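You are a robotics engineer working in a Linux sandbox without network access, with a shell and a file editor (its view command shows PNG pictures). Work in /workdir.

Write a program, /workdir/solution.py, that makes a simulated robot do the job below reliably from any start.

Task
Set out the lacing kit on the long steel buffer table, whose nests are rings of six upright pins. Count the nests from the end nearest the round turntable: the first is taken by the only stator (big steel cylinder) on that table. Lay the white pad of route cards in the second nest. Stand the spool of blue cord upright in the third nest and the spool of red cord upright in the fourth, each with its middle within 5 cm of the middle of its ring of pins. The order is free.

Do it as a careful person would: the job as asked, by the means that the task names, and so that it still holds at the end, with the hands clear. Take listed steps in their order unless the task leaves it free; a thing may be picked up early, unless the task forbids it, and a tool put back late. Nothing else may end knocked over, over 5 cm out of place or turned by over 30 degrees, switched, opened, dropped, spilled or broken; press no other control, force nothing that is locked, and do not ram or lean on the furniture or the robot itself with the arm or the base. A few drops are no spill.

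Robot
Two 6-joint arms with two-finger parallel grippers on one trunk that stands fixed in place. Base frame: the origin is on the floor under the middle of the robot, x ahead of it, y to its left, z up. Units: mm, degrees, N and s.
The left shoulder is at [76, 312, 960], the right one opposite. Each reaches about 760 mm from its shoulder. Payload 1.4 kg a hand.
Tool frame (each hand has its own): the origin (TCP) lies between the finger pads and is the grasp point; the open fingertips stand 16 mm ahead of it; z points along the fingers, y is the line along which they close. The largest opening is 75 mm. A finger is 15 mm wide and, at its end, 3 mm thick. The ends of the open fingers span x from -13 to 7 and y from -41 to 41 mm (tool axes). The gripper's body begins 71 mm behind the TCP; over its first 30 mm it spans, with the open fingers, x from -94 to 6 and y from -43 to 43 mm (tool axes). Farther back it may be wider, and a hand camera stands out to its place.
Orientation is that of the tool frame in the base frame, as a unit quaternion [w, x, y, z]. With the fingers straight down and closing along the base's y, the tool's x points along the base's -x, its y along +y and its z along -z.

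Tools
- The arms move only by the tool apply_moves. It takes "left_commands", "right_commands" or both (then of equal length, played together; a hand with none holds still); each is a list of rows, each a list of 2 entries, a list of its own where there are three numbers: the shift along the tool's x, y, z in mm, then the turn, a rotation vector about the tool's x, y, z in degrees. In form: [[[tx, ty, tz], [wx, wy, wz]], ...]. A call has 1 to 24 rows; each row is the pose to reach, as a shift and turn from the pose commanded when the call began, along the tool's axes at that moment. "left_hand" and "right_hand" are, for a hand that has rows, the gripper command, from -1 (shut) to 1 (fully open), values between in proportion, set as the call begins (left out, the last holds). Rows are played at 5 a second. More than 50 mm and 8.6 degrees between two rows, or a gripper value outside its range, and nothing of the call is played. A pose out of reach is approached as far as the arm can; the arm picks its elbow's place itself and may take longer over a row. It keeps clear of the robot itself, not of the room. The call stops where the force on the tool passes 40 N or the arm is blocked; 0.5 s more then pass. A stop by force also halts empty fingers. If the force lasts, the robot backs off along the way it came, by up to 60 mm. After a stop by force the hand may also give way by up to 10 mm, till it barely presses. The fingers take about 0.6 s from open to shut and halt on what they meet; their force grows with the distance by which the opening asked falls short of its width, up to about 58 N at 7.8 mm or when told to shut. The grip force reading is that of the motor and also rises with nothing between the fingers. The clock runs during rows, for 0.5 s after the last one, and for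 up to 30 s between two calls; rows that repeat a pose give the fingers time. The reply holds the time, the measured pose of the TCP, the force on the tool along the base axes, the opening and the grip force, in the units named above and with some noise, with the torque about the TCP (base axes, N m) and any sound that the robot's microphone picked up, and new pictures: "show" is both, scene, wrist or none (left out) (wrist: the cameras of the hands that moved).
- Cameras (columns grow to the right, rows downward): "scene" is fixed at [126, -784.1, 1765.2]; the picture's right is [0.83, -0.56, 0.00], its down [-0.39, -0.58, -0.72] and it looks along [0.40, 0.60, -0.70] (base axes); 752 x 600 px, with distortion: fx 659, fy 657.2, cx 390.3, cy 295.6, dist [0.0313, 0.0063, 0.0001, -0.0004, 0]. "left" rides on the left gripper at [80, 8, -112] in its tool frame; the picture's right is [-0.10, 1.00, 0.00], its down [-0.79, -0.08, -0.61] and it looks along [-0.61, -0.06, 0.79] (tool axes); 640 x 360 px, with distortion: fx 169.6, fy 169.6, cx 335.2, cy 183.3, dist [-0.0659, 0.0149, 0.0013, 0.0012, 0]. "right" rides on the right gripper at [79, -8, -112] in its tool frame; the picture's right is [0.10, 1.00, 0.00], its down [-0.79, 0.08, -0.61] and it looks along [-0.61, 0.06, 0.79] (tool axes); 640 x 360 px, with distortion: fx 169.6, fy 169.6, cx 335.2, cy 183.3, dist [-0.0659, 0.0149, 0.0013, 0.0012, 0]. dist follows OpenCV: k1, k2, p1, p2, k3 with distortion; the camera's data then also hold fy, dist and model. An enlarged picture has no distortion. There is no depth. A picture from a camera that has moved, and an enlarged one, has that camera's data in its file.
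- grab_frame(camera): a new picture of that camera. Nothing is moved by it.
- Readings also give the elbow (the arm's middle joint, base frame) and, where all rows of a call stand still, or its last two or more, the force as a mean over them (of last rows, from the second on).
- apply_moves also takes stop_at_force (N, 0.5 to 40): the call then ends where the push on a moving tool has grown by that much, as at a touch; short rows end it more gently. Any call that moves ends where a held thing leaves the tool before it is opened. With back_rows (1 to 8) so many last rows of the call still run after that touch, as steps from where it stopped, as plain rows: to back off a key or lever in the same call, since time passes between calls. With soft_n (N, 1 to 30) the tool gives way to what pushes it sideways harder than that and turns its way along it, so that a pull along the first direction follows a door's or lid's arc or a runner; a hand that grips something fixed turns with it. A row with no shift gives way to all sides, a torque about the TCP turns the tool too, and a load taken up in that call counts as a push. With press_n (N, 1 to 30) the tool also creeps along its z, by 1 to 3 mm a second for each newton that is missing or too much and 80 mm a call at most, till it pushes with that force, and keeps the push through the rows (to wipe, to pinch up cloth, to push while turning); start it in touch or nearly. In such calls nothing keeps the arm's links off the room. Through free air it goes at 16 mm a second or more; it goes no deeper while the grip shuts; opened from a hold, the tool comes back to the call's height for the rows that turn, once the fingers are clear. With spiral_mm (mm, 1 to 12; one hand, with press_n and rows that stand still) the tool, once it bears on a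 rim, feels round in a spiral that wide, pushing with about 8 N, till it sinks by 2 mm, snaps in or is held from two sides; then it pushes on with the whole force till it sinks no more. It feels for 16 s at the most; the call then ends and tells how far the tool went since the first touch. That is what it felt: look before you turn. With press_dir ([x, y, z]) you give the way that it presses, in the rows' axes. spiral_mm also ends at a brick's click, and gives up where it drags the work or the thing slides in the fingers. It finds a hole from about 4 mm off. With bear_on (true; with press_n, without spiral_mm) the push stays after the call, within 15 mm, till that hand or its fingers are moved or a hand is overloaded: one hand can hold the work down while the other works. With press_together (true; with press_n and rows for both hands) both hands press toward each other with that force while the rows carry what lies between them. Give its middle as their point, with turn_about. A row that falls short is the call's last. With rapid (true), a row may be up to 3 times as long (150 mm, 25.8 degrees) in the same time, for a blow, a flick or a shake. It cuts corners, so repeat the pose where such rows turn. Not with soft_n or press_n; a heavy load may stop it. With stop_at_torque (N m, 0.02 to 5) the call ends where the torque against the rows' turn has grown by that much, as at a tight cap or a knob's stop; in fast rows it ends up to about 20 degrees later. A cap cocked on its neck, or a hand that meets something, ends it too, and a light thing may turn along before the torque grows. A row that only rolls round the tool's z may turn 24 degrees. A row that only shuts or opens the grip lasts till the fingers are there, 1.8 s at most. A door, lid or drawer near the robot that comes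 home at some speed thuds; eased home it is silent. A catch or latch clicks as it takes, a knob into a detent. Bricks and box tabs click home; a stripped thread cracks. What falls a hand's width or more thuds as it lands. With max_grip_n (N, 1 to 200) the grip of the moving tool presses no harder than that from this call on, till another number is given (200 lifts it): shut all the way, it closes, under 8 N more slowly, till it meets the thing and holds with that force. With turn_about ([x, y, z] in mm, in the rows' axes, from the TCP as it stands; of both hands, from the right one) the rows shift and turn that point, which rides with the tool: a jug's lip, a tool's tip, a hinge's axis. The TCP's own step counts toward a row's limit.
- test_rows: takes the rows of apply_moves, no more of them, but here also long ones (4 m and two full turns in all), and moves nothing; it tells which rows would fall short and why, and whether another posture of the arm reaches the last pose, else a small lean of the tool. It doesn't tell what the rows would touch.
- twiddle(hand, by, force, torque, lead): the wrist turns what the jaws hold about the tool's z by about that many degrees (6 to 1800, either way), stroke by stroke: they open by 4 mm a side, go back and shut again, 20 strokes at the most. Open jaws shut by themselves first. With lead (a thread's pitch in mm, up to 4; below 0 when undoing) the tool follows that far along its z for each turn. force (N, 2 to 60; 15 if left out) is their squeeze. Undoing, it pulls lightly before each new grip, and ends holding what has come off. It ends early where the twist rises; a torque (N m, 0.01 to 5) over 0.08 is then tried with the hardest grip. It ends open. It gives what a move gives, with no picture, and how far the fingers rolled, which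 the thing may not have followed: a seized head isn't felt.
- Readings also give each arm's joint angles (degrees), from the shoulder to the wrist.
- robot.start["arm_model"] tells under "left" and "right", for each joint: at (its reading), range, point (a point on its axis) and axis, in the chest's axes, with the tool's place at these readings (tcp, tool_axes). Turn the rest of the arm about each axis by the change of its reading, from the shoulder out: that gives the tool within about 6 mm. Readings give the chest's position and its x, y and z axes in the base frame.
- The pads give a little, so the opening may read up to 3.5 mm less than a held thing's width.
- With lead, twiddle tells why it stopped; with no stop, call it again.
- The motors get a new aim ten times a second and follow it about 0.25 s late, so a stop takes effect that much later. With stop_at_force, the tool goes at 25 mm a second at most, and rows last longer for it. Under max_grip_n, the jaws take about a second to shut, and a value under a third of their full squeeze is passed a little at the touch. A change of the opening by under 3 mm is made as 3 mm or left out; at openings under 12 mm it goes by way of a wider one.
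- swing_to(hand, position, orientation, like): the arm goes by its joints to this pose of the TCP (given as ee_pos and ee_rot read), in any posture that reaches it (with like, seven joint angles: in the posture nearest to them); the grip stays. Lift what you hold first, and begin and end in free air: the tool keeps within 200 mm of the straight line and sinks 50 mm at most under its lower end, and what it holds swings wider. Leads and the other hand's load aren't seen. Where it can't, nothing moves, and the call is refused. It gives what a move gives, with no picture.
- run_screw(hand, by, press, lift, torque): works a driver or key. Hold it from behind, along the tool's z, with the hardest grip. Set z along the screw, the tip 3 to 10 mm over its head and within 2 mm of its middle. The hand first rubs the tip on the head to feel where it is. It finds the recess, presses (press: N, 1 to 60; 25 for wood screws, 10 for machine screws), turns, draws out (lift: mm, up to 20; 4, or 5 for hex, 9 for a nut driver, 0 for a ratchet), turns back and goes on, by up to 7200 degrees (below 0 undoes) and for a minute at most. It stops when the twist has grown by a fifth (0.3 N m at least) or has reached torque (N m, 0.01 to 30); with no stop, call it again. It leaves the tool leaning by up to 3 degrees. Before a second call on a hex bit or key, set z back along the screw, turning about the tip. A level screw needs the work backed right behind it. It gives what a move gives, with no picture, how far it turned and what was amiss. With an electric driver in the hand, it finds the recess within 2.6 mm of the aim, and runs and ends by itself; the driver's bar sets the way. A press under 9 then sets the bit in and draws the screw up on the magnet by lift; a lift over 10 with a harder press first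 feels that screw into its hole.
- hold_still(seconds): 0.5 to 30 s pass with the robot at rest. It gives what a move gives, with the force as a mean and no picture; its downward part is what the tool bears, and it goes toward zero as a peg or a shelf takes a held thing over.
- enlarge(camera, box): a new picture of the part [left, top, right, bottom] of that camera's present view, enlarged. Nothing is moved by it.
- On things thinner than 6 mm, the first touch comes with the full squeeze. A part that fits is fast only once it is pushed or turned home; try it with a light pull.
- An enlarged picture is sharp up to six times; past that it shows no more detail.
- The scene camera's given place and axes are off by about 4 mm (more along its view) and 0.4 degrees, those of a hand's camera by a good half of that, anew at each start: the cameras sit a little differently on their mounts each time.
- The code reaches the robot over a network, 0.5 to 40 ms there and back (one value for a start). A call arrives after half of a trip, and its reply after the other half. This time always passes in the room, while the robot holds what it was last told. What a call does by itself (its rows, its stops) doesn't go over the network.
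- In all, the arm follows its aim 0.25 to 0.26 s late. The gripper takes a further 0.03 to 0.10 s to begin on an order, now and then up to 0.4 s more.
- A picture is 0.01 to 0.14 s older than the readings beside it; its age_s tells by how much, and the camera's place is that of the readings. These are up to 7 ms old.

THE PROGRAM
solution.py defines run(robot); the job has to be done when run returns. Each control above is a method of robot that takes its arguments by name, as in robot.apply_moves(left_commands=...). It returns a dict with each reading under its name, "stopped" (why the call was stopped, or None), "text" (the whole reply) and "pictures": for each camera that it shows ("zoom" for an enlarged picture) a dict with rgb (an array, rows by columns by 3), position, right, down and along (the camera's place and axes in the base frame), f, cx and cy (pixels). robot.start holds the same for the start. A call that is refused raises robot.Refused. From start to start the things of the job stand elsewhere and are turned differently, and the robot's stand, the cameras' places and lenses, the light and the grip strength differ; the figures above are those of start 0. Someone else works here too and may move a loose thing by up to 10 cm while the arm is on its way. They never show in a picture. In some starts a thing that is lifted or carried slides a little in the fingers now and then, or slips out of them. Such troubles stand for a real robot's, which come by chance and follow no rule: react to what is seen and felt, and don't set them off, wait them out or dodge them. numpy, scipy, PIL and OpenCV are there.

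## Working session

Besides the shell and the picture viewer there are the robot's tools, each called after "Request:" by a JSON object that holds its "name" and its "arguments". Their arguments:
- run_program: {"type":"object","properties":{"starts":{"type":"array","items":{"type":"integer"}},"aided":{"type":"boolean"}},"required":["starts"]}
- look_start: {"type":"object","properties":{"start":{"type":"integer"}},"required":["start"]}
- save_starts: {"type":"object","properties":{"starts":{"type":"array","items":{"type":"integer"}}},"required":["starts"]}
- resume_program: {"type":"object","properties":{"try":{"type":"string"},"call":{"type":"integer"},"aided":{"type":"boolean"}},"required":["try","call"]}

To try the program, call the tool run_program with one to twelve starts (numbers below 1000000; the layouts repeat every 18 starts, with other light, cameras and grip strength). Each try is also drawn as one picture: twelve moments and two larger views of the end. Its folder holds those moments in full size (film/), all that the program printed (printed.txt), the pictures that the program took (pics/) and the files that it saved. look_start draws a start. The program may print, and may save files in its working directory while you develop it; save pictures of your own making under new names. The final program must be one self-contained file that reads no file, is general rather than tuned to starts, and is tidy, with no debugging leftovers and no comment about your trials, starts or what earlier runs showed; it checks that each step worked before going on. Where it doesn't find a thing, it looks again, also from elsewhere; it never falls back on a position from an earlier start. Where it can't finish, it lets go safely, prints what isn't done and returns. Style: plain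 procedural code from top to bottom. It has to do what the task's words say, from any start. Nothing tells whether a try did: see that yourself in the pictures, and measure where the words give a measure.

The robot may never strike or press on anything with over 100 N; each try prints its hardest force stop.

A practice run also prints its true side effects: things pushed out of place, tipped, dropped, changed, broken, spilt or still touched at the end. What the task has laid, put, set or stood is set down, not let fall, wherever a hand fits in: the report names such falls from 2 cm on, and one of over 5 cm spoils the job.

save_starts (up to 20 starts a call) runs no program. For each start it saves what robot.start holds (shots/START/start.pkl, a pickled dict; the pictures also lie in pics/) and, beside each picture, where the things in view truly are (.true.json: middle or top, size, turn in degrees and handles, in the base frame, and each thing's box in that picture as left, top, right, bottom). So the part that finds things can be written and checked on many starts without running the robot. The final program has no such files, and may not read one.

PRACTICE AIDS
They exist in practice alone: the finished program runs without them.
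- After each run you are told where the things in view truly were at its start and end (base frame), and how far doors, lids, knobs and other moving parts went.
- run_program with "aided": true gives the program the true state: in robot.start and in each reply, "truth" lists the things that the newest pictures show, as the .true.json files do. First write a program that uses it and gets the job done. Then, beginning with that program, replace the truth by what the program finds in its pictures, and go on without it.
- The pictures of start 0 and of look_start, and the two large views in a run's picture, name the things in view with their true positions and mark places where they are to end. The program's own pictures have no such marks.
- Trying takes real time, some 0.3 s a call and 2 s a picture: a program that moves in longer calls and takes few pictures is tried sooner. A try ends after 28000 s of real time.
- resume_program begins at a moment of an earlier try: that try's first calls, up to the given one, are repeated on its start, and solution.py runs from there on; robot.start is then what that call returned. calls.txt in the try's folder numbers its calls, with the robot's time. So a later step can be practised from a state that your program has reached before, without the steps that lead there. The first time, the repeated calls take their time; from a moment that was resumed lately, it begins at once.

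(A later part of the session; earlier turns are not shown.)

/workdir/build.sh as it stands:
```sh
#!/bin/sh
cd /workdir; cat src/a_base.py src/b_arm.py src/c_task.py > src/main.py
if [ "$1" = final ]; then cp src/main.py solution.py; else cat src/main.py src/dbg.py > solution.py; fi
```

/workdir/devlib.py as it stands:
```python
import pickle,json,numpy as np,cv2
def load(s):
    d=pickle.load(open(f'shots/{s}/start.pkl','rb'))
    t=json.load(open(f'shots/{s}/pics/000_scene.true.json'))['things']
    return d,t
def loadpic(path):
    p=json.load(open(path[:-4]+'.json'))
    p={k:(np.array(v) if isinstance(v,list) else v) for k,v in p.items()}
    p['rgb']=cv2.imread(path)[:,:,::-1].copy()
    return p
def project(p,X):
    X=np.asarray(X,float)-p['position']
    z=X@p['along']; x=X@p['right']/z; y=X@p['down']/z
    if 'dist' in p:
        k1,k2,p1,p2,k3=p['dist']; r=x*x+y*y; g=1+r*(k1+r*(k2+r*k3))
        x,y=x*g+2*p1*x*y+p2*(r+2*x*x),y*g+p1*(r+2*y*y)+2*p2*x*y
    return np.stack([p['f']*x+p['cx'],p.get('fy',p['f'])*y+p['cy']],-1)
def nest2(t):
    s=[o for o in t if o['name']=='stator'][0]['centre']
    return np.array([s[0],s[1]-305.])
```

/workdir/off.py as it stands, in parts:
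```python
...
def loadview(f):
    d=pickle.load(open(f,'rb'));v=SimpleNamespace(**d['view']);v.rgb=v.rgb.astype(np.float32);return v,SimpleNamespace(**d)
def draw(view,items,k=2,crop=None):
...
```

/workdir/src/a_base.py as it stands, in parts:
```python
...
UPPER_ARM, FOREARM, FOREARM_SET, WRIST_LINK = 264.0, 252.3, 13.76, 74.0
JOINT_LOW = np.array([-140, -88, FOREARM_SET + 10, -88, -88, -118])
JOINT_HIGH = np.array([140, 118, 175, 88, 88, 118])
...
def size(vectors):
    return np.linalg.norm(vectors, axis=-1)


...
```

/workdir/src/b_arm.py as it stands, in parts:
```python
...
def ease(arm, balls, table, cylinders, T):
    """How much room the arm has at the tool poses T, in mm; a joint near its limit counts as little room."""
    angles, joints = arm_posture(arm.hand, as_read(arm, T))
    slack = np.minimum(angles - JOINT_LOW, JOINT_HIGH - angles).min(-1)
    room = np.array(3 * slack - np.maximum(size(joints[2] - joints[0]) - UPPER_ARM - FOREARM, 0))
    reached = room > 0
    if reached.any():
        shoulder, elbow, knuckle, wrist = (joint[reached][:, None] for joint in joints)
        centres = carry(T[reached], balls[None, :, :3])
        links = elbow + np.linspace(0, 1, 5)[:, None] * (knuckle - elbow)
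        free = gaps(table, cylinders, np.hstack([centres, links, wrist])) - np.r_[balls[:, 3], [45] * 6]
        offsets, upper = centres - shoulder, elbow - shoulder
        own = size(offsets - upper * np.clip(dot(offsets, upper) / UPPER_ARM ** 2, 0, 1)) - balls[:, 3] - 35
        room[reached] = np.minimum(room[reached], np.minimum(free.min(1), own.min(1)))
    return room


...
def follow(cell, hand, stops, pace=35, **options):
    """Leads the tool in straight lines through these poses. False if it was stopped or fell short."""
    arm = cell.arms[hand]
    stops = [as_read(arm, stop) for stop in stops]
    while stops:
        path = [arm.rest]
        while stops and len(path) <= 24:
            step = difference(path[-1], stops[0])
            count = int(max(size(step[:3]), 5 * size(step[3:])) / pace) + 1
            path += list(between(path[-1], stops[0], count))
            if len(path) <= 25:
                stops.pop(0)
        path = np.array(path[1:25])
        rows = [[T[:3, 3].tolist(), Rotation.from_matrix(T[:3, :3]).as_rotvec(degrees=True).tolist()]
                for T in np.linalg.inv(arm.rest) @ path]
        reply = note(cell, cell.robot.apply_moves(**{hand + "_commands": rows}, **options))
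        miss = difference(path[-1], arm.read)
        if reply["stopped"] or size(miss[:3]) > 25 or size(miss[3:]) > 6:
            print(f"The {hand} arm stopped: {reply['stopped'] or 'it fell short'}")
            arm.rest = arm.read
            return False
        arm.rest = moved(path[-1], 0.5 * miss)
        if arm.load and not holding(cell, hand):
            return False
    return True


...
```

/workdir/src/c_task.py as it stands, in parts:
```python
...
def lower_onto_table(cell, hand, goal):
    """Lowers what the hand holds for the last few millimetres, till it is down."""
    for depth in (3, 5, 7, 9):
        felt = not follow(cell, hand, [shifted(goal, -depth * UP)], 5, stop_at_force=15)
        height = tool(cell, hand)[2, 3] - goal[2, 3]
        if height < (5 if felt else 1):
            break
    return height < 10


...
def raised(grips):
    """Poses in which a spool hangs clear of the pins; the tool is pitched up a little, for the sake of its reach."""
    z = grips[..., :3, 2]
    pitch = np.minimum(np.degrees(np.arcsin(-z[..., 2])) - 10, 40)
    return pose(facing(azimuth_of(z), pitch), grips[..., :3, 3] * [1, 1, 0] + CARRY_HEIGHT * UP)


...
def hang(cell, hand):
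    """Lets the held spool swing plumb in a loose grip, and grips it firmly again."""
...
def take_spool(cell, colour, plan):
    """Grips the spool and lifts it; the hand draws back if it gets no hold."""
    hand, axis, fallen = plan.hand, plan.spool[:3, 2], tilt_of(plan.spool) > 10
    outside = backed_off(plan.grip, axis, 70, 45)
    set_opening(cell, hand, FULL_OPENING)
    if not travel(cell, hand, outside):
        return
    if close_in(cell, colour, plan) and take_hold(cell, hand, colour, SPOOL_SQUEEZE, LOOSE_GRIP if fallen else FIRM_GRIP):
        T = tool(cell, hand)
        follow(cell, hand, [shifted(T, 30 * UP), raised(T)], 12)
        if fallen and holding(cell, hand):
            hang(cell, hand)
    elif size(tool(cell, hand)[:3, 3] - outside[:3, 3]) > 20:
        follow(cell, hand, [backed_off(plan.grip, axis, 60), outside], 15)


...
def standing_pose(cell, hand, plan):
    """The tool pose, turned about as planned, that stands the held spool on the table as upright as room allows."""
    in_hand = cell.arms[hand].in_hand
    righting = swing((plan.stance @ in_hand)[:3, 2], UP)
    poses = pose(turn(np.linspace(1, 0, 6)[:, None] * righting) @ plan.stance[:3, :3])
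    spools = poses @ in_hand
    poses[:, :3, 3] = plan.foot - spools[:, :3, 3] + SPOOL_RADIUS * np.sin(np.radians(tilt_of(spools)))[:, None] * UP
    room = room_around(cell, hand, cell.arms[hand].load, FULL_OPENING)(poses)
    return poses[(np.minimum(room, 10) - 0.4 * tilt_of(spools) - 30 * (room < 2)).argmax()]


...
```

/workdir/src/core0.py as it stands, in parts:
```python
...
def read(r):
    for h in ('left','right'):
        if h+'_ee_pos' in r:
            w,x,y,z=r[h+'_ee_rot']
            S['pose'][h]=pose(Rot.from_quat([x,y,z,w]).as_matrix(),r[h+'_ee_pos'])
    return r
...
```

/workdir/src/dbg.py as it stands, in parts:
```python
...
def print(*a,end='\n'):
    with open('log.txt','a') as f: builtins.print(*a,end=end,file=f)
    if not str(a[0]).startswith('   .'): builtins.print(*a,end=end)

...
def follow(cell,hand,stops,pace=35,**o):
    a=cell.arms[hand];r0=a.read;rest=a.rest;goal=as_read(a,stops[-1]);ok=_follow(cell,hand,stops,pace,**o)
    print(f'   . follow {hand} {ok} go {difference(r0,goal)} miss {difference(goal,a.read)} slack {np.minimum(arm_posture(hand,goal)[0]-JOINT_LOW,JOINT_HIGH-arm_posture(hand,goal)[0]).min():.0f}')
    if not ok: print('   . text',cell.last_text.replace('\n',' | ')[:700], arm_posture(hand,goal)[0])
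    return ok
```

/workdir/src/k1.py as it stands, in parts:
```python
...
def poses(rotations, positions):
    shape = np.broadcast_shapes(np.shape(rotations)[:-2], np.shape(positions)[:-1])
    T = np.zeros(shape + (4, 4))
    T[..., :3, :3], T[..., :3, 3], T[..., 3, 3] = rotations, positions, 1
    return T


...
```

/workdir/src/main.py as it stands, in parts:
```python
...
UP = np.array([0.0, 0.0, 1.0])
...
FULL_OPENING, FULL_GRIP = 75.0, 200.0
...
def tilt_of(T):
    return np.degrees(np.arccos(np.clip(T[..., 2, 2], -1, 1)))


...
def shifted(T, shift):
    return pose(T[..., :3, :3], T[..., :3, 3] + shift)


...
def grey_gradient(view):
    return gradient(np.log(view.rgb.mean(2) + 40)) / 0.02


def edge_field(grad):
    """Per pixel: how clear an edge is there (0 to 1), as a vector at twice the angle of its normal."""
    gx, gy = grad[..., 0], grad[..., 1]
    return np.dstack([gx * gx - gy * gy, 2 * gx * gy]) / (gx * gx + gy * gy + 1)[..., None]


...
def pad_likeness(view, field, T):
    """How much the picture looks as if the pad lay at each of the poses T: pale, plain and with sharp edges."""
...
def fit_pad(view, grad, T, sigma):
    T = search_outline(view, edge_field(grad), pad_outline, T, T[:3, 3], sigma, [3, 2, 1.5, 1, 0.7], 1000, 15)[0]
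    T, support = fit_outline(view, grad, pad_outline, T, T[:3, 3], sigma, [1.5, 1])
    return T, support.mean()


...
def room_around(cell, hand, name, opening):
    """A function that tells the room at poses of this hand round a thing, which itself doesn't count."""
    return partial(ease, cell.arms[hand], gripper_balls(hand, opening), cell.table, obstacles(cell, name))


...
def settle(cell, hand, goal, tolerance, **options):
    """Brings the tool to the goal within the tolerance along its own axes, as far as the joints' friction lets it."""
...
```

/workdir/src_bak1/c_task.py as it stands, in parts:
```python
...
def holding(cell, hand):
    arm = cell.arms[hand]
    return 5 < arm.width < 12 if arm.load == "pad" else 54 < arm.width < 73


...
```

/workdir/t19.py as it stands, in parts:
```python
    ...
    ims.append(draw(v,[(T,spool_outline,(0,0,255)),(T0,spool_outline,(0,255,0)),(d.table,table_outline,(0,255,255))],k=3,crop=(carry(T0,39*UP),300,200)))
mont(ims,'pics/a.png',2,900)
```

```bash
cd /workdir; grep -h -A1 "follow.*False" runs/026_start49/log.txt | cut -c1-1100 | head -60
```

```text
   . follow right False go [  0.    0.   79.2  -0.9 -10.   -0. ] miss [  5.4   0.5 -39.8  -1.6   5.6   0.3] slack 17
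   . text time_s: 31.6 | left_ee_pos: [397.8, 297.6, 885.7] | left_ee_rot: [0.003, 0.003, 1.0, -0.002] | left_contact_force: [-0.3, 0.0, -0.1] | left_wrist_torque: [0.02, 0.0, 0.02] | left_gripper_width: 75.0 | left_grip_force: 0.1 | left_joint angles: [0.3, 26.5, 0.0, 93.3, 59.8, 89.8, -0.1] | left_elbow: [198.0, 299.1, 1195.9] | right_ee_pos: [709.1, -150.8, 1134.4] | right_ee_rot: [0.638, 0.044, 0.768, -0.026] | right_contact_force: [16.3, 5.6, 4.1] | right_wrist_torque: [0.03, 0.16, 0.01] | right_gripper_width: 67.8 | right_grip_force: 18.8 | right_joint angles: [18.4, 45.8, 0.0, 39.7, 16.2, 113.6, 5.7] | right_elbow: [258.8, -234.0, 1143.9] | right joints allow a turn about the tool's z of: [110. [ 18.6  42.6  41.2  12.  -24.1   5.4]
--
   . follow left False go [ 0.   0.  84.3 -5.3 -8.5 -0. ] miss [  3.1  -2.2 -30.    1.5   4.2   0.1] slack 18
   . text time_s: 84.6 | left_ee_pos: [652.1, 73.9, 1133.1] | left_ee_rot: [0.549, 0.214, 0.786, -0.185] | left_contact_force: [9.0, -3.1, 3.3] | left_wrist_torque: [0.04, 0.05, 0.05] | left_gripper_width: 67.0 | left_grip_force: 18.5 | left_joint angles: [16.9, 41.2, 0.0, 40.2, 28.7, 74.0, -2.3] | left_elbow: [245.9, 244.0, 1158.9] | right_ee_pos: [295.6, -391.3, 1158.5] | right_ee_rot: [0.544, 0.158, 0.819, -0.091] | right_contact_force: [0.4, -1.2, 1.7] | right_wrist_torque: [-0.01, -0.06, -0.01] | right_gripper_width: 75.0 | right_grip_force: 0.0 | right_joint angles: [-22.5, -43.1, 0.0, 113.0, 43.2, 88.0, 0.6] | right_elbow: [-87.9, -238.1, 1152.9] | left joints allow a turn about the tool's z of [-16.7  38.3  41.8  25.3 -16.4   2.2]
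--
   . follow right False go [ 1.7  1.  -4.4 -0.8 -3.6  0.8] miss [-2.5 -0.3  1.9  0.7  3.7 -0.3] slack 40
   . text time_s: 137.5 | left_ee_pos: [303.4, 394.1, 1142.4] | left_ee_rot: [0.518, -0.181, 0.835, 0.046] | left_contact_force: [0.4, 0.2, -0.1] | left_wrist_torque: [-0.02, -0.02, 0.02] | left_gripper_width: 75.0 | left_grip_force: 0.0 | left_joint angles: [-27.0, -39.5, 0.0, 112.7, 44.5, 81.4, 2.6] | left_elbow: [-71.9, 233.0, 1164.0] | right_ee_pos: [633.5, -197.8, 1081.2] | right_ee_rot: [0.53, 0.217, 0.812, -0.109] | right_contact_force: [-4.2, -1.9, -3.3] | right_wrist_torque: [0.02, -0.18, 0.0] | right_gripper_width: 67.0 | right_grip_force: 18.8 | right_joint angles: [19.4, 35.2, 0.0, 56.0, 32.0, 130.9, 26.6] | right_elbow: [223.0, -242.8, 1176.2] | right joints allow a turn about the tool's  [ 19.6  32.4  64.1  22.1 -41.8  24.4]
```

```bash
cd /workdir; export OMP_NUM_THREADS=1; grep -h "find pad" runs/025_start*/log.txt | awk '$5 ~ /^[0-9]/ || 1' | cut -c1-110 | grep "12[01][0-9]\." | awk '{print}' | wc -l; for s in 36 37 39 40 42 43 45 46 48 49 51 52; do echo "== $s"; grep -h "find pad\|take_hold True w [0-9]\.\|hand_view left True.*w 4" runs/025_start$s/log.txt | sed 's/.*hand_view left True tool/      view/' | cut -c1-120; done
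```

```text
51
== 36
   . find pad [ 525.   348.7 1209.9] tilt 0 yaw 90 rel [ -1.7 -69.1 209.9]
   . find pad [ 525.2  350.  1209.3] tilt 0 yaw 90 rel [ -1.4 -67.8 209.3]
   . find pad [ 525.   349.1 1209.7] tilt 0 yaw 90 rel [ -1.6 -68.7 209.7]
      view [ 427.9  255.2 1288.8] off [ 1.5  3.1 -9.8] tw [-0.3  0.1  3.6] w 44.1
   . find pad [ 529.2  352.7 1208.9] tilt 0 yaw 89 rel [  2.6 -65.1 208.9]
      view [ 455.4  269.  1206.6] off [  1.5   2.8 -11.1] tw [-0.4  0.3  3.5] w 44.1
   . take_hold True w 8.7 f 58.1 at [ 495.8  291.2 1209.9] inhand [-35.2   0.2  54.8]
   . find pad [ 533.5  105.6 1004.8] tilt 0 yaw 41 rel [ 4.8 -7.3  4.8]
   . find pad [ 537.3  100.6 1004.6] tilt 0 yaw 41 rel [  8.6 -12.2   4.6]
== 37
   . find pad [ 538.5  348.8 1209.7] tilt 1 yaw 89 rel [ -1.9 -66.8 209.7]
   . find pad [ 538.9  349.8 1209.3] tilt 1 yaw 90 rel [ -1.5 -65.7 209.3]
   . find pad [ 538.1  348.5 1210. ] tilt 1 yaw 89 rel [ -2.3 -67.1 210. ]
      view [ 424.4  268.7 1296.5] off [ 2.8 -0.1 -1.5] tw [ 0.9 -0.   2.6] w 44.0
   . find pad [ 540.7  349.4 1209.5] tilt 0 yaw 89 rel [  0.3 -66.1 209.5]
      view [ 457.   275.1 1209.4] off [ 2.8 -1.8 -2.2] tw [1.2 0.2 2.7] w 44.0
   . take_hold True w 8.7 f 54.2 at [ 499.9  290.3 1211.8] inhand [-42.2  -0.8  56.1]
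   . find pad [ 539.5  114.8 1004.4] tilt 0 yaw 42 rel [-0.4  4.2  4.4]
   . find pad [ 538.1  111.7 1005.1] tilt 0 yaw 42 rel [-1.8  1.1  5.1]
== 39
   . find pad [ 537.8  359.1 1209.1] tilt 0 yaw 90 rel [ -0.9 -64.  209.1]
   . find pad [ 538.1  359.2 1209.5] tilt 0 yaw 90 rel [ -0.7 -63.8 209.5]
   . find pad [ 538.2  359.4 1209.8] tilt 0 yaw 90 rel [ -0.5 -63.6 209.8]
      view [ 441.2  244.2 1291.9] off [ 3.   5.7 -0.2] tw [0.9 0.8 2.9] w 44.0
   . find pad [ 541.   357.1 1209.7] tilt 1 yaw 87 rel [  2.3 -65.9 209.7]
      view [ 467.3  266.1 1205.1] off [ 4.   6.  -1.1] tw [0.8 0.8 2.9] w 44.0
   . take_hold True w 8.6 f 57.9 at [ 499.5  295.  1210.1] inhand [-24.1  -1.5  71.1]
   . find pad None rel None
   . find pad [ 541.3  107.7 1004.5] tilt 0 yaw 36 rel [  2.5 -10.3   4.5]
== 40
   . find pad [ 530.4  339.4 1209.1] tilt 0 yaw 90 rel [ -3.6 -73.8 209.1]
   . find pad [ 530.4  338.5 1209.7] tilt 0 yaw 90 rel [ -3.6 -74.7 209.7]
   . find pad [ 530.5  338.2 1209.8] tilt 0 yaw 90 rel [ -3.5 -75.  209.8]
      view [ 451.6  240.  1290.5] off [  7.3  -3.8 -11.5] tw [-1.  -0.4  3.6] w 43.9
   . find pad [ 540.9  347.1 1209.8] tilt 0 yaw 89 rel [  6.9 -66.1 209.8]
   . find pad [ 530.4  338.1 1209.9] tilt 0 yaw 90 rel [ -3.6 -75.1 209.9]
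      view [ 439.7  239.  1289.9] off [  4.4  -6.8 -15. ] tw [-0.2 -0.1  3.9] w 43.9
   . find pad [ 538.   341.1 1209.5] tilt 1 yaw 88 rel [  4.  -72.1 209.5]
      view [ 473.3  258.5 1210.4] off [  8.1  -6.4 -13.4] tw [-0.9 -0.5  3.7] w 43.9
   . take_hold True w 8.8 f 54.1 at [ 512.   278.5 1209.1] inhand [-41.1  -0.9  46.8]
   . find pad [ 537.1  116.1 1004.2] tilt 0 yaw 33 rel [3.2 8.  4.2]
   . find pad [ 536.8  119.4 1004.8] tilt 0 yaw 33 rel [ 3.  11.3  4.8]
== 42
   . find pad [ 516.9  349.6 1209.5] tilt 0 yaw 90 rel [ -1.5 -65.8 209.5]
   . find pad [ 516.8  349.3 1209.6] tilt 1 yaw 90 rel [ -1.6 -66.  209.6]
   . find pad [ 516.5  349.2 1209.8] tilt 1 yaw 91 rel [ -1.8 -66.2 209.8]
      view [ 406.   264.9 1295.2] off [-12.7   1.1  -7.2] tw [-0.8 -1.   1.3] w 44.1
   . find pad [ 519.   350.3 1209.3] tilt 1 yaw 89 rel [  0.6 -65.1 209.3]
      view [ 439.2  271.9 1209.1] off [-11.6  -1.7  -8.1] tw [-0.9 -1.   1.3] w 44.1
   . take_hold True w 8.6 f 53.7 at [ 479.7  290.9 1211. ] inhand [-41.4   0.1  54.9]
   . find pad [ 519.6  102.7 1004.5] tilt 0 yaw 39 rel [ 0.9 -7.7  4.5]
   . find pad None rel None
   . find pad None rel None
   . find pad [ 525.8   94.2 1004.1] tilt 0 yaw 38 rel [  7.1 -16.2   4.1]
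== 43
   . find pad [ 531.7  359.7 1209.4] tilt 0 yaw 92 rel [  2.2 -64.2 209.4]
   . find pad [ 531.7  359.6 1209.5] tilt 0 yaw 91 rel [  2.2 -64.4 209.5]
   . find pad [ 531.8  359.4 1209.7] tilt 0 yaw 91 rel [  2.3 -64.6 209.7]
      view [ 441.   254.5 1295.1] off [-4.  10.9 -2.7] tw [-0.2 -0.1 -1.8] w 43.9
   . find pad [ 537.   359.2 1209.6] tilt 1 yaw 89 rel [  7.4 -64.8 209.6]
      view [ 465.6  268.9 1206.6] off [-3.5  9.2 -4. ] tw [-0.1  0.1 -1.8] w 43.9
   . take_hold True w 8.8 f 55.2 at [ 503.7  294.  1210.5] inhand [-40.3  -0.7  58.9]
   . find pad None rel None
   . find pad [ 535.2  111.2 1004.8] tilt 1 yaw 37 rel [ 5.  -7.7  4.8]
== 45
   . find pad [ 488.2  349.3 1209.8] tilt 0 yaw 91 rel [  6.9 -66.3 209.8]
   . find pad [ 488.2  349.5 1209.7] tilt 0 yaw 90 rel [  6.9 -66.2 209.7]
   . find pad [ 488.1  349.2 1209.8] tilt 0 yaw 90 rel [  6.8 -66.4 209.8]
      view [ 374.8  295.5 1297.1] off [-8.5  0.8  0.4] tw [-0.6  0.5  0.9] w 44.1
   . find pad None rel None
   . find pad [ 481.3  349.6 1209.5] tilt 0 yaw 90 rel [  0.1 -66.  209.5]
      view [ 372.9  264.7 1295.4] off [-8.2 -1.1 -1.3] tw [ 1.1 -1.2  1.2] w 44.1
   . find pad [ 481.4  349.9 1209.1] tilt 0 yaw 89 rel [  0.1 -65.7 209.1]
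      view [ 403.2  275.9 1208.6] off [-6.4 -1.8 -1.2] tw [ 0.8 -1.2  1.4] w 44.1
   . take_hold True w 8.7 f 54.0 at [ 443.4  292.  1210.2] inhand [-40.9   0.1  55.6]
   . find pad [ 486.8   89.3 1004.5] tilt 0 yaw 42 rel [  6.  -21.3   4.5]
   . find pad None rel None
   . find pad None rel None
   . find pad [ 486.3   89.1 1004.2] tilt 0 yaw 42 rel [  5.4 -21.5   4.2]
== 46
   . find pad [ 531.8  351.8 1209.1] tilt 0 yaw 90 rel [ -1.1 -64.6 209.1]
   . find pad [ 532.1  351.9 1209.4] tilt 0 yaw 90 rel [ -0.8 -64.5 209.4]
   . find pad [ 531.8  351.9 1209.1] tilt 0 yaw 90 rel [ -1.1 -64.6 209.1]
      view [ 426.9  269.2 1294.3] off [-0.5  1.2 -1.6] tw [ 0.8  1.2 -5.4] w 44.1
   . find pad [ 539.3  344.5 1209.6] tilt 0 yaw 90 rel [  6.3 -71.9 209.6]
      view [ 455.9  279.8 1210.1] off [3.2 2.9 1.1] tw [ 0.2  1.1 -5.7] w 44.1
   . take_hold True w 8.7 f 59.9 at [ 493.6  293.6 1209.4] inhand [-41.1  -0.3  56.3]
   . find pad [ 525.8  115.2 1004.5] tilt 0 yaw 41 rel [-7.3  3.8  4.5]
   . find pad [ 528.3  115.9 1004.7] tilt 0 yaw 40 rel [-4.8  4.5  4.7]
== 48
   . find pad [ 526.5  352.1 1209.3] tilt 0 yaw 90 rel [  1.7 -65.  209.3]
   . find pad [ 526.6  351.3 1209.5] tilt 0 yaw 90 rel [  1.8 -65.7 209.5]
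   . find pad [ 526.5  351.7 1209.4] tilt 0 yaw 90 rel [  1.7 -65.3 209.4]
      view [ 441.3  242.5 1289.3] off [-11.7  -1.7   1.1] tw [ 0.9  0.9 -2.2] w 43.9
   . find pad [ 537.   349.7 1209.2] tilt 0 yaw 86 rel [ 12.1 -67.4 209.2]
      view [ 465.1  265.3 1206.5] off [-12.8  -3.3   0.7] tw [ 1.5  1.  -2.2] w 43.9
   . take_hold True w 8.7 f 52.4 at [ 504.2  288.3 1207. ] inhand [-42.7  -0.2  52.3]
   . find pad [ 522.   114.6 1004.3] tilt 0 yaw 30 rel [-3.6  2.6  4.3]
   . find pad [ 523.6  111.4 1004.9] tilt 0 yaw 29 rel [-2.  -0.6  4.9]
== 49
   . find pad [ 637.2  347.9 1209.9] tilt 0 yaw 90 rel [ -0.6 -64.6 209.9]
   . find pad [ 637.2  347.9 1209.9] tilt 0 yaw 90 rel [ -0.6 -64.6 209.9]
   . find pad [ 637.3  347.9 1209.9] tilt 0 yaw 91 rel [ -0.5 -64.7 209.9]
      view [ 529.1  264.8 1282.9] off [ 12.8  -4.2 -16.2] tw [-2.  -1.2  4.6] w 44.0
   . find pad [ 637.6  346.7 1209.4] tilt 1 yaw 89 rel [ -0.2 -65.9 209.4]
      view [ 558.7  269.8 1207. ] off [ 15.2  -6.3 -16.4] tw [-2.4 -1.5  4.6] w 44.0
   . take_hold True w 8.8 f 51.7 at [ 598.9  288.8 1211.9] inhand [-41.9   1.2  56.8]
   . find pad None rel None
   . find pad [ 630.3  114.3 1004.9] tilt 0 yaw 44 rel [-9.5  6.8  4.9]
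== 51
   . find pad [ 487.2  306.3 1209.3] tilt 0 yaw 90 rel [  1.2 -65.5 209.3]
   . find pad [ 487.3  306.4 1209.2] tilt 0 yaw 90 rel [  1.2 -65.4 209.2]
   . find pad [ 487.   305.5 1209.6] tilt 0 yaw 90 rel [  1.  -66.3 209.6]
      view [ 380.9  225.3 1296. ] off [0.8 8.2 1.3] tw [ 0.5 -0.6 -1.6] w 44.0
   . find pad [ 487.2  303.  1209.5] tilt 1 yaw 89 rel [  1.2 -68.8 209.5]
      view [ 406.   232.9 1211.7] off [-0.2  8.8  1.9] tw [ 0.7 -0.2 -1.8] w 44.0
   . take_hold True w 8.6 f 57.7 at [ 447.9  246.7 1210.8] inhand [-42.3  -1.8  56.9]
   . find pad [ 488.3   65.9 1005.2] tilt 0 yaw 44 rel [ 2.8 -0.9  5.2]
   . find pad None rel None
   . find pad [ 487.3   66.1 1004.4] tilt 0 yaw 44 rel [ 1.8 -0.7  4.4]
== 52
   . find pad [ 529.1  450.  1209.6] tilt 0 yaw 90 rel [ -3.1 -62.7 209.6]
   . find pad [ 530.1  450.  1209.8] tilt 0 yaw 90 rel [ -2.1 -62.8 209.8]
   . find pad [ 529.   449.6 1209.9] tilt 0 yaw 90 rel [ -3.1 -63.1 209.9]
      view [ 428.6  337.9 1291.8] off [-11.1  -2.9   3.7] tw [ 1.2 -1.1  0.2] w 43.9
   . find pad [ 533.4  446.4 1209.5] tilt 0 yaw 88 rel [  1.2 -66.3 209.5]
      view [ 458.1  353.1 1208.4] off [-10.1  -5.9   2.5] tw [ 1.7 -1.1  0.4] w 43.9
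   . take_hold True w 8.8 f 56.6 at [ 490.3  384.1 1209.5] inhand [-24.8  -1.1  72.3]
   . find pad None rel None
   . find pad [ 530.2  206.9 1004.8] tilt 1 yaw 29 rel [-1.2 -0.8  4.8]
```

```bash
cd /workdir; export OMP_NUM_THREADS=1; python - <<'E'
p='src/b_arm.py';s=open(p).read()
s=s.replace('''    """How much room the arm has at the tool poses T, in mm; a joint near its limit counts as little room."""
''','''    """How much room the arm has at the tool poses T, in mm; the end of its reach or of a joint's range bounds it too."""
''')
s=s.replace('''    room = np.array(3 * slack - np.maximum(size(joints[2] - joints[0]) - UPPER_ARM - FOREARM, 0))
''','''    room = np.array(np.minimum(3 * slack, 1.2 * (UPPER_ARM + FOREARM - size(joints[2] - joints[0])) - 2))
''')
s=s.replace("size(miss[:3]) > 25 or size(miss[3:]) > 6","size(miss[:3]) > 50 or size(miss[3:]) > 10")
open(p,'w').write(s)
p='src/a_base.py';s=open(p).read()
s=s.replace("[-140, -88, FOREARM_SET + 10, -88, -88, -118]","[-140, -88, 0, -88, -88, -118]")
open(p,'w').write(s)
E
./build.sh; python t11.py 0 1 3 5 7 8 10 11 13 14 16 17
```

```text
0 
   red r m20.6 p44 seat[-7. -4.] tp44 az38 -> [ 532. -500.] p44 seat[-10. -12.] tp44 az-29 0.5s
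   blue l m1.5 p28 seat[-2. -4.] tp28 az-44 -> [472. 130.] p28 seat[-10. -12.] tp28 az-10 2.0s
   blue r m21.1 p32 seat[-10. -12.] tp32 az46 -> [ 532. -195.] p32 seat[-10. -12.] tp32 az-29 1.0s
1 
   red r m20.2 p32 seat[-10. -12.] tp32 az49 -> [ 532. -500.] p32 seat[-10. -12.] tp32 az-29 0.5s
   blue l m15.0 p36 seat[-10. -12.] tp36 az-12 -> [512.  70.] p36 seat[-10. -12.] tp36 az-45 2.0s
   blue r m21.1 p32 seat[-10. -12.] tp32 az39 -> [ 532. -195.] p32 seat[-10. -12.] tp32 az-29 0.8s
3 
   red r m23.6 p44 seat[-10. -12.] tp44 az3 -> [ 532. -500.] p44 seat[-10. -12.] tp44 az-29 0.5s
   blue r m15.3 p24 seat[-7. -4.] tp24 az37 -> [ 532. -195.] p28 seat[-10. -12.] tp28 az-29 0.6s
5 
   red r m22.5 p48 seat[-10. -12.] tp48 az40 -> [ 532. -500.] p48 seat[-10. -12.] tp48 az-23 0.6s
   blue r m21.1 p32 seat[-10. -12.] tp32 az19 -> [ 532. -195.] p32 seat[-10. -12.] tp32 az-29 0.9s
7 
   red r m21.5 p44 seat[-10. -12.] tp44 az21 -> [ 532. -500.] p44 seat[-10. -12.] tp44 az-29 0.4s
   blue r m19.8 p32 seat[ -4. -12.] tp32 az51 -> [ 532. -195.] p32 seat[-10. -12.] tp32 az-29 0.8s
8 
   red r m16.9 p44 seat[-2. -4.] tp44 az17 -> [ 532. -500.] p44 seat[-10. -12.] tp44 az-29 0.6s
   blue r m13.9 p24 seat[-10. -12.] tp24 az38 -> [ 532. -195.] p24 seat[-10. -12.] tp24 az13 0.6s
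10 
   red r m23.6 p44 seat[-10. -12.] tp44 az11 -> [ 532. -500.] p44 seat[-10. -12.] tp44 az-29 0.5s
   blue r m17.6 p28 seat[-7. -4.] tp28 az48 -> [ 532. -195.] p28 seat[-10. -12.] tp28 az-29 0.9s
11 
   red r m23.6 p48 seat[-10. -12.] tp48 az-11 -> [ 482. -500.] p48 seat[-10. -12.] tp48 az-25 0.7s
   blue l m15.9 p40 seat[-10. -12.] tp40 az-16 -> [462.  70.] p40 seat[-10. -12.] tp40 az-42 3.0s
   blue r m22.6 p40 seat[-10. -12.] tp40 az55 -> [ 482. -195.] p40 seat[-10. -12.] tp40 az14 1.1s
13 
   red r m5.2 p20 seat[ -4. -12.] tp20 az19 -> [ 632. -500.] p24 seat[-10. -12.] tp24 az-25 0.2s
   blue l m8.0 p24 seat[-2. -4.] tp24 az-32 -> [572.  90.] p24 seat[-10. -12.] tp24 az20 0.7s
   blue r m13.3 p20 seat[ -4. -12.] tp20 az31 -> [ 632. -195.] p24 seat[-10. -12.] tp24 az16 0.4s
14 
   red r m23.6 p44 seat[-10. -12.] tp44 az13 -> [ 532. -500.] p44 seat[-10. -12.] tp44 az-29 0.5s
   blue l m1.6 p28 seat[-7. -4.] tp28 az-44 -> [472. 130.] p28 seat[-10. -12.] tp28 az-10 2.1s
   blue r m21.1 p32 seat[-10. -12.] tp32 az46 -> [ 532. -195.] p32 seat[-10. -12.] tp32 az-29 1.0s
16 
   red r m23.8 p48 seat[-10. -12.] tp48 az29 -> [ 532. -400.] p48 seat[-10. -12.] tp48 az-24 0.8s
   blue l m19.6 p28 seat[-10. -12.] tp28 az-14 -> [532. -95.] p28 seat[-10. -12.] tp28 az-34 0.6s
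17 
   red r m19.7 p44 seat[-10. -12.] tp44 az31 -> [ 532. -500.] p44 seat[-10. -12.] tp44 az-29 0.5s
   blue r m15.1 p28 seat[-7. -4.] tp28 az23 -> [ 532. -195.] p28 seat[-10. -12.] tp28 az-29 0.6s
```

```bash
cd /workdir; export OMP_NUM_THREADS=1; python - <<'E'
p='src/c_task.py';s=open(p).read()
s=s.replace('''        follow(cell, hand, [shifted(T, 30 * UP), raised(T)], 12)
        if fallen and holding(cell, hand):
            hang(cell, hand)
''','''        if follow(cell, hand, [shifted(T, 30 * UP), raised(T)], 12) and settle(cell, hand, raised(T), 12) and fallen:
            hang(cell, hand)
''')
s=s.replace('''    room = room_around(cell, hand, cell.arms[hand].load, FULL_OPENING)(poses)
    return poses[(np.minimum(room, 10) - 0.4 * tilt_of(spools) - 30 * (room < 2)).argmax()]
''','''    room = room_around(cell, hand, cell.arms[hand].load, FULL_OPENING)(np.stack([poses, shifted(poses, 35 * UP)])).min(0)
    return poses[(np.minimum(room, 12) - 0.4 * tilt_of(spools) - 30 * (room < 2)).argmax()]
''')
s=s.replace("for depth in (3, 5, 7, 9):","for depth in (3, 5, 7, 9, 9, 9):")
open(p,'w').write(s)
E
./build.sh
```

```text
(no output)
```

Request:
{"name": "run_program", "arguments": {"starts": [11,14,38,41,44,47,50,53]}}

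```text
start 11: the program ran to its end; ended at 183 s after 103 calls; force stops 0; side effects: none; picture: runs/027_start11/film.png
truly, at the start (base frame, mm): lacing cord spool middle [502.0, -248.0, 1039.0], turned -117.0 degrees; buffer table fourth nest top [482.0, -500.0, 1000.0], turned 90.0 degrees; lacing cord spool middle [542.0, 108.0, 1039.0], turned 87.0 degrees; buffer table third nest top [482.0, -195.0, 1000.0], turned 90.0 degrees; pad of route cards middle [480.0, 350.0, 1210.0], turned 90.0 degrees; buffer table second nest top [482.0, 110.0, 1000.0], turned 90.0 degrees; stator middle [482.0, 415.0, 1152.0], turned 78.0 degrees; lacing cord spool middle [426.0, -805.0, 1039.0], turned 90.0 degrees
truly, at the end (base frame, mm): lacing cord spool middle [484.0, -499.0, 1039.0], turned -160.0 degrees; buffer table fourth nest top [482.0, -500.0, 1000.0], turned 90.0 degrees; lacing cord spool middle [482.0, -196.0, 1039.0], turned 24.0 degrees; buffer table third nest top [482.0, -195.0, 1000.0], turned 90.0 degrees; pad of route cards middle [482.0, 88.0, 1005.0], turned 42.0 degrees; buffer table second nest top [482.0, 110.0, 1000.0], turned 90.0 degrees; stator middle [482.0, 415.0, 1152.0], turned 78.0 degrees; lacing cord spool middle [426.0, -805.0, 1039.0], turned 90.0 degrees
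The right hand takes the red spool from [ 506. -248.] to [ 483. -501.]
The red spool isn't where it was
The right hand takes the red spool from [ 472. -179.] to [ 483. -501.]
The left hand takes the blue spool from [546. 107.] to [464.  70.]
The right hand takes the blue spool from [462.  69.] to [ 483. -196.]
The left hand takes the pad from [ 483.  350. 1210.]
The red spool is in nest 4
The blue spool is in nest 3
The pad is in nest 2

start 14: the program ran to its end; ended at 197 s after 108 calls; force stops 0; side effects: none; picture: runs/027_start14/film.png
truly, at the start (base frame, mm): lacing cord spool middle [526.0, -194.0, 1039.0], turned -4.0 degrees; buffer table fourth nest top [532.0, -500.0, 1000.0], turned 90.0 degrees; lacing cord spool middle [630.0, 89.0, 1039.0], turned -169.0 degrees; buffer table third nest top [532.0, -195.0, 1000.0], turned 90.0 degrees; pad of route cards middle [530.0, 350.0, 1210.0], turned 90.0 degrees; buffer table second nest top [532.0, 110.0, 1000.0], turned 90.0 degrees; stator middle [532.0, 415.0, 1152.0], turned 78.0 degrees
truly, at the end (base frame, mm): lacing cord spool middle [531.0, -499.0, 1039.0], turned -40.0 degrees; buffer table fourth nest top [532.0, -500.0, 1000.0], turned 90.0 degrees; lacing cord spool middle [531.0, -194.0, 1039.0], turned 155.0 degrees; buffer table third nest top [532.0, -195.0, 1000.0], turned 90.0 degrees; pad of route cards middle [533.0, 103.0, 1005.0], turned 42.0 degrees; buffer table second nest top [532.0, 110.0, 1000.0], turned 90.0 degrees; stator middle [532.0, 415.0, 1152.0], turned 78.0 degrees; lacing cord spool middle [532.0, -748.0, 1039.0], turned 90.0 degrees; short-lead varnished stator middle [58.0, 867.0, 948.0], turned -84.0 degrees
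The right hand takes the red spool from [ 528. -196.] to [ 530. -503.]
The left hand takes the blue spool from [632.  85.] to [492. 108.]
The right hand takes the blue spool from [495. 106.] to [ 531. -198.]
The right camera can't make out the table
The left hand takes the pad from [ 533.  346. 1209.]
The red spool is in nest 4
The blue spool is in nest 3
The pad is in nest 2

start 38: the program ran to its end; ended at 177 s after 101 calls; force stops 0; side effects: none; picture: runs/027_start38/film.png
truly, at the start (base frame, mm): lacing cord spool middle [534.0, -169.0, 1039.0], turned 105.0 degrees; buffer table fourth nest top [532.0, -500.0, 1000.0], turned 90.0 degrees; lacing cord spool middle [568.0, 101.0, 1039.0], turned -127.0 degrees; buffer table third nest top [532.0, -195.0, 1000.0], turned 90.0 degrees; pad of route cards middle [530.0, 350.0, 1210.0], turned 90.0 degrees; buffer table second nest top [532.0, 110.0, 1000.0], turned 90.0 degrees; stator middle [532.0, 415.0, 1152.0], turned 78.0 degrees; lacing cord spool middle [532.0, -709.0, 1039.0], turned 90.0 degrees
truly, at the end (base frame, mm): lacing cord spool middle [534.0, -499.0, 1039.0], turned 94.0 degrees; buffer table fourth nest top [532.0, -500.0, 1000.0], turned 90.0 degrees; lacing cord spool middle [533.0, -191.0, 1039.0], turned 134.0 degrees; buffer table third nest top [532.0, -195.0, 1000.0], turned 90.0 degrees; pad of route cards middle [535.0, 98.0, 1005.0], turned 35.0 degrees; buffer table second nest top [532.0, 110.0, 1000.0], turned 90.0 degrees; stator middle [532.0, 415.0, 1152.0], turned 78.0 degrees; lacing cord spool middle [532.0, -709.0, 1039.0], turned 90.0 degrees
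The right hand takes the red spool from [ 538. -169.] to [ 533. -501.]
The left hand takes the blue spool from [571.  99.] to [492.  91.]
The right hand takes the blue spool from [496.  91.] to [ 533. -196.]
The right camera can't make out the table
The left hand takes the pad from [ 532.  349. 1210.]
The red spool is in nest 4
The blue spool is in nest 3
The pad is in nest 2

start 41: the program ran to its end; ended at 178 s after 97 calls; force stops 0; side effects: none; picture: runs/027_start41/film.png
truly, at the start (base frame, mm): lacing cord spool middle [482.0, -224.0, 1039.0], turned -110.0 degrees; buffer table fourth nest top [532.0, -500.0, 1000.0], turned 90.0 degrees; lacing cord spool middle [480.0, 93.0, 1039.0], turned -116.0 degrees; pad of route cards middle [530.0, 350.0, 1210.0], turned 90.0 degrees; buffer table second nest top [532.0, 110.0, 1000.0], turned 90.0 degrees; stator middle [532.0, 415.0, 1152.0], turned 78.0 degrees; lacing cord spool middle [532.0, -714.0, 1039.0], turned 90.0 degrees
truly, at the end (base frame, mm): lacing cord spool middle [532.0, -497.0, 1039.0], turned -169.0 degrees; buffer table fourth nest top [532.0, -500.0, 1000.0], turned 90.0 degrees; lacing cord spool middle [531.0, -194.0, 1039.0], turned -163.0 degrees; buffer table third nest top [532.0, -195.0, 1000.0], turned 90.0 degrees; pad of route cards middle [533.0, 108.0, 1005.0], turned 45.0 degrees; buffer table second nest top [532.0, 110.0, 1000.0], turned 90.0 degrees; stator middle [532.0, 415.0, 1152.0], turned 78.0 degrees; lacing cord spool middle [532.0, -714.0, 1039.0], turned 90.0 degrees
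The right hand takes the red spool from [ 493. -218.] to [ 539. -495.]
The right hand takes the blue spool from [489.  98.] to [ 540. -190.]
The left hand takes the pad from [ 542.  354. 1210.]
The pad isn't where it was
The left hand takes the pad from [ 542.  354. 1209.]
The pad isn't where it was
The left hand takes the pad from [ 542.  354. 1210.]
The red spool is in nest 4
The blue spool is in nest 3
The pad is in nest 2

start 44: the program ran to its end; ended at 133 s after 75 calls; force stops 0; side effects: none; picture: runs/027_start44/film.png
truly, at the start (base frame, mm): lacing cord spool middle [458.0, -220.0, 1039.0], turned -23.0 degrees; buffer table fourth nest top [532.0, -500.0, 1000.0], turned 90.0 degrees; lacing cord spool middle [563.0, 92.0, 1039.0], turned 127.0 degrees; buffer table third nest top [532.0, -195.0, 1000.0], turned 90.0 degrees; pad of route cards middle [530.0, 350.0, 1210.0], turned 90.0 degrees; buffer table second nest top [532.0, 110.0, 1000.0], turned 90.0 degrees; stator middle [532.0, 415.0, 1152.0], turned 78.0 degrees
truly, at the end (base frame, mm): lacing cord spool middle [532.0, -499.0, 1039.0], turned -67.0 degrees; buffer table fourth nest top [532.0, -500.0, 1000.0], turned 90.0 degrees; lacing cord spool middle [530.0, -196.0, 1039.0], turned 102.0 degrees; buffer table third nest top [532.0, -195.0, 1000.0], turned 90.0 degrees; pad of route cards middle [529.0, 108.0, 1005.0], turned 31.0 degrees; buffer table second nest top [532.0, 110.0, 1000.0], turned 90.0 degrees; stator middle [532.0, 415.0, 1152.0], turned 78.0 degrees; short-lead varnished stator middle [58.0, 867.0, 948.0], turned -84.0 degrees
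The right hand takes the red spool from [ 462. -215.] to [ 533. -497.]
The right camera can't make out the table
The right hand takes the blue spool from [565.  97.] to [ 534. -192.]
The left hand takes the pad from [ 532.  356. 1210.]
The red spool is in nest 4
The blue spool is in nest 3
The pad is in nest 2

start 47: the program ran to its end; ended at 186 s after 100 calls; force stops 0; side effects: none; picture: runs/027_start47/film.png
truly, at the start (base frame, mm): lacing cord spool middle [502.0, -248.0, 1039.0], turned -117.0 degrees; buffer table fourth nest top [482.0, -500.0, 1000.0], turned 90.0 degrees; lacing cord spool middle [542.0, 108.0, 1039.0], turned 87.0 degrees; buffer table third nest top [482.0, -195.0, 1000.0], turned 90.0 degrees; pad of route cards middle [480.0, 350.0, 1210.0], turned 90.0 degrees; buffer table second nest top [482.0, 110.0, 1000.0], turned 90.0 degrees; stator middle [482.0, 415.0, 1152.0], turned 78.0 degrees; lacing cord spool middle [426.0, -805.0, 1039.0], turned 90.0 degrees
truly, at the end (base frame, mm): lacing cord spool middle [484.0, -501.0, 1039.0], turned -131.0 degrees; buffer table fourth nest top [482.0, -500.0, 1000.0], turned 90.0 degrees; lacing cord spool middle [484.0, -195.0, 1039.0], turned 27.0 degrees; buffer table third nest top [482.0, -195.0, 1000.0], turned 90.0 degrees; pad of route cards middle [486.0, 109.0, 1005.0], turned 41.0 degrees; buffer table second nest top [482.0, 110.0, 1000.0], turned 90.0 degrees; stator middle [482.0, 415.0, 1152.0], turned 78.0 degrees; lacing cord spool middle [426.0, -805.0, 1039.0], turned 90.0 degrees
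The right hand takes the red spool from [ 506. -250.] to [ 483. -502.]
The left hand takes the blue spool from [546. 106.] to [464.  69.]
The right hand takes the blue spool from [465.  69.] to [ 483. -197.]
The left hand takes the pad from [ 485.  347. 1209.]
The red spool is in nest 4
The blue spool is in nest 3
The pad is in nest 2

start 50: the program ran to its end; ended at 204 s after 116 calls; force stops 0; side effects: none; picture: runs/027_start50/film.png
truly, at the start (base frame, mm): lacing cord spool middle [526.0, -194.0, 1039.0], turned -4.0 degrees; buffer table fourth nest top [532.0, -500.0, 1000.0], turned 90.0 degrees; lacing cord spool middle [630.0, 89.0, 1039.0], turned -169.0 degrees; buffer table third nest top [532.0, -195.0, 1000.0], turned 90.0 degrees; pad of route cards middle [530.0, 350.0, 1210.0], turned 90.0 degrees; buffer table second nest top [532.0, 110.0, 1000.0], turned 90.0 degrees; stator middle [532.0, 415.0, 1152.0], turned 78.0 degrees
truly, at the end (base frame, mm): lacing cord spool middle [533.0, -498.0, 1039.0], turned -69.0 degrees; buffer table fourth nest top [532.0, -500.0, 1000.0], turned 90.0 degrees; lacing cord spool middle [533.0, -193.0, 1039.0], turned 159.0 degrees; buffer table third nest top [532.0, -195.0, 1000.0], turned 90.0 degrees; pad of route cards middle [547.0, 89.0, 1005.0], turned 34.0 degrees; buffer table second nest top [532.0, 110.0, 1000.0], turned 90.0 degrees; stator middle [532.0, 415.0, 1152.0], turned 78.0 degrees; lacing cord spool middle [532.0, -748.0, 1039.0], turned 90.0 degrees
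The right hand takes the red spool from [ 529. -197.] to [ 533. -503.]
The red spool isn't where it was
The right hand takes the red spool from [ 458. -142.] to [ 533. -503.]
The left hand takes the blue spool from [634.  85.] to [493. 109.]
The right hand takes the blue spool from [491. 109.] to [ 533. -198.]
The left hand takes the pad from [ 538.  345. 1210.]
The red spool is in nest 4
The blue spool is in nest 3
The pad is in nest 2

start 53: the program ran to its end; ended at 134 s after 78 calls; force stops 0; side effects: none; picture: runs/027_start53/film.png
truly, at the start (base frame, mm): lacing cord spool middle [564.0, -130.0, 1039.0], turned -143.0 degrees; buffer table fourth nest top [532.0, -500.0, 1000.0], turned 90.0 degrees; lacing cord spool middle [559.0, 55.0, 1039.0], turned 105.0 degrees; pad of route cards middle [530.0, 350.0, 1210.0], turned 90.0 degrees; buffer table second nest top [532.0, 110.0, 1000.0], turned 90.0 degrees; stator middle [532.0, 415.0, 1152.0], turned 78.0 degrees; short-lead varnished stator middle [58.0, 867.0, 948.0], turned -84.0 degrees
truly, at the end (base frame, mm): lacing cord spool middle [530.0, -499.0, 1039.0], turned 156.0 degrees; buffer table fourth nest top [532.0, -500.0, 1000.0], turned 90.0 degrees; lacing cord spool middle [529.0, -193.0, 1039.0], turned 51.0 degrees; buffer table third nest top [532.0, -195.0, 1000.0], turned 90.0 degrees; pad of route cards middle [522.0, 122.0, 1005.0], turned 29.0 degrees; buffer table second nest top [532.0, 110.0, 1000.0], turned 90.0 degrees; stator middle [532.0, 415.0, 1152.0], turned 78.0 degrees
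The right hand takes the red spool from [ 562. -137.] to [ 525. -509.]
The right hand takes the blue spool from [554.  46.] to [ 526. -204.]
The right camera can't make out the table
The left hand takes the pad from [ 528.  342. 1209.]
The red spool is in nest 4
The blue spool is in nest 3
The pad is in nest 2
```

```bash
cd /workdir; export OMP_NUM_THREADS=1; grep -h "find pad\|hand_view left True.*w 4\|isn't" runs/027_start41/log.txt | cut -c1-140
```

```text
   . find pad [ 542.   353.9 1209.5] tilt 1 yaw 90 rel [ -0.2 -66.  209.5]
   . find pad [ 542.1  354.  1209.5] tilt 1 yaw 90 rel [ -0.  -65.8 209.5]
   . find pad [ 542.1  353.8 1209.7] tilt 0 yaw 90 rel [ -0.  -66.  209.7]
   . view015   . hand_view left True tool [ 433.   273.8 1293.6] off [7.4 4.4 7.6] tw [ 1.8  0.7 -0.1] w 43.9
   . find pad None rel None
The pad isn't where it was
   . find pad [ 542.1  354.2 1209.5] tilt 1 yaw 90 rel [ -0.  -65.6 209.5]
   . view016   . hand_view left True tool [ 430.4  270.6 1296.5] off [6.5 4.1 7.1] tw [ 2.   1.2 -0.1] w 43.9
   . find pad None rel None
The pad isn't where it was
   . find pad [ 541.9  353.6 1209.7] tilt 1 yaw 90 rel [ -0.3 -66.2 209.7]
   . view017   . hand_view left True tool [ 432.8  269.7 1295.8] off [7.3 3.7 6.8] tw [ 1.8  1.  -0.2] w 43.9
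   . find pad [ 543.7  346.6 1209.1] tilt 0 yaw 88 rel [  1.5 -73.2 209.1]
   . view018   . hand_view left True tool [ 460.1  286.  1210.6] off [4.9 9.6 7.6] tw [ 1.9  1.4 -1. ] w 43.9
   . find pad [ 541.4  114.1 1004.8] tilt 0 yaw 45 rel [-0.  -0.7  4.8]
   . find pad None rel None
   . find pad None rel None
   . find pad [ 548.5  107.  1004.7] tilt 1 yaw 45 rel [ 7.2 -7.8  4.7]
```

```bash
cd /workdir; export OMP_NUM_THREADS=1; cat > t21.py <<'E'
exec(open('off.py').read())
ims=[]
for f in sys.argv[1:]:
    v,d=loadview(f);P=d.things['pad'];g=grey_gradient(v)
    T,s=fit_pad(v,g,P,[8,8,1,0.5,0.5,4]);print(f,P[:3,3],T[:3,3],s,pad_likeness(v,edge_field(g),T[None]))
    ims.append(draw(v,[(T,pad_outline,(0,0,255)),(P,pad_outline,(0,255,0))],2))
cv2.imwrite('pics/a.png',np.vstack(ims))
E
python t21.py runs/027_start41/view015.pkl runs/025_start45/view015.pkl
```

```text
runs/027_start41/view015.pkl [ 542.1  353.8 1209.7] [ 543.7  348.1 1208.7] 0.4217127400575444 [0.6]
runs/025_start45/view015.pkl [ 488.1  349.2 1209.8] [ 482.   350.9 1207.6] 0.5563602423722817 [0.2]
```

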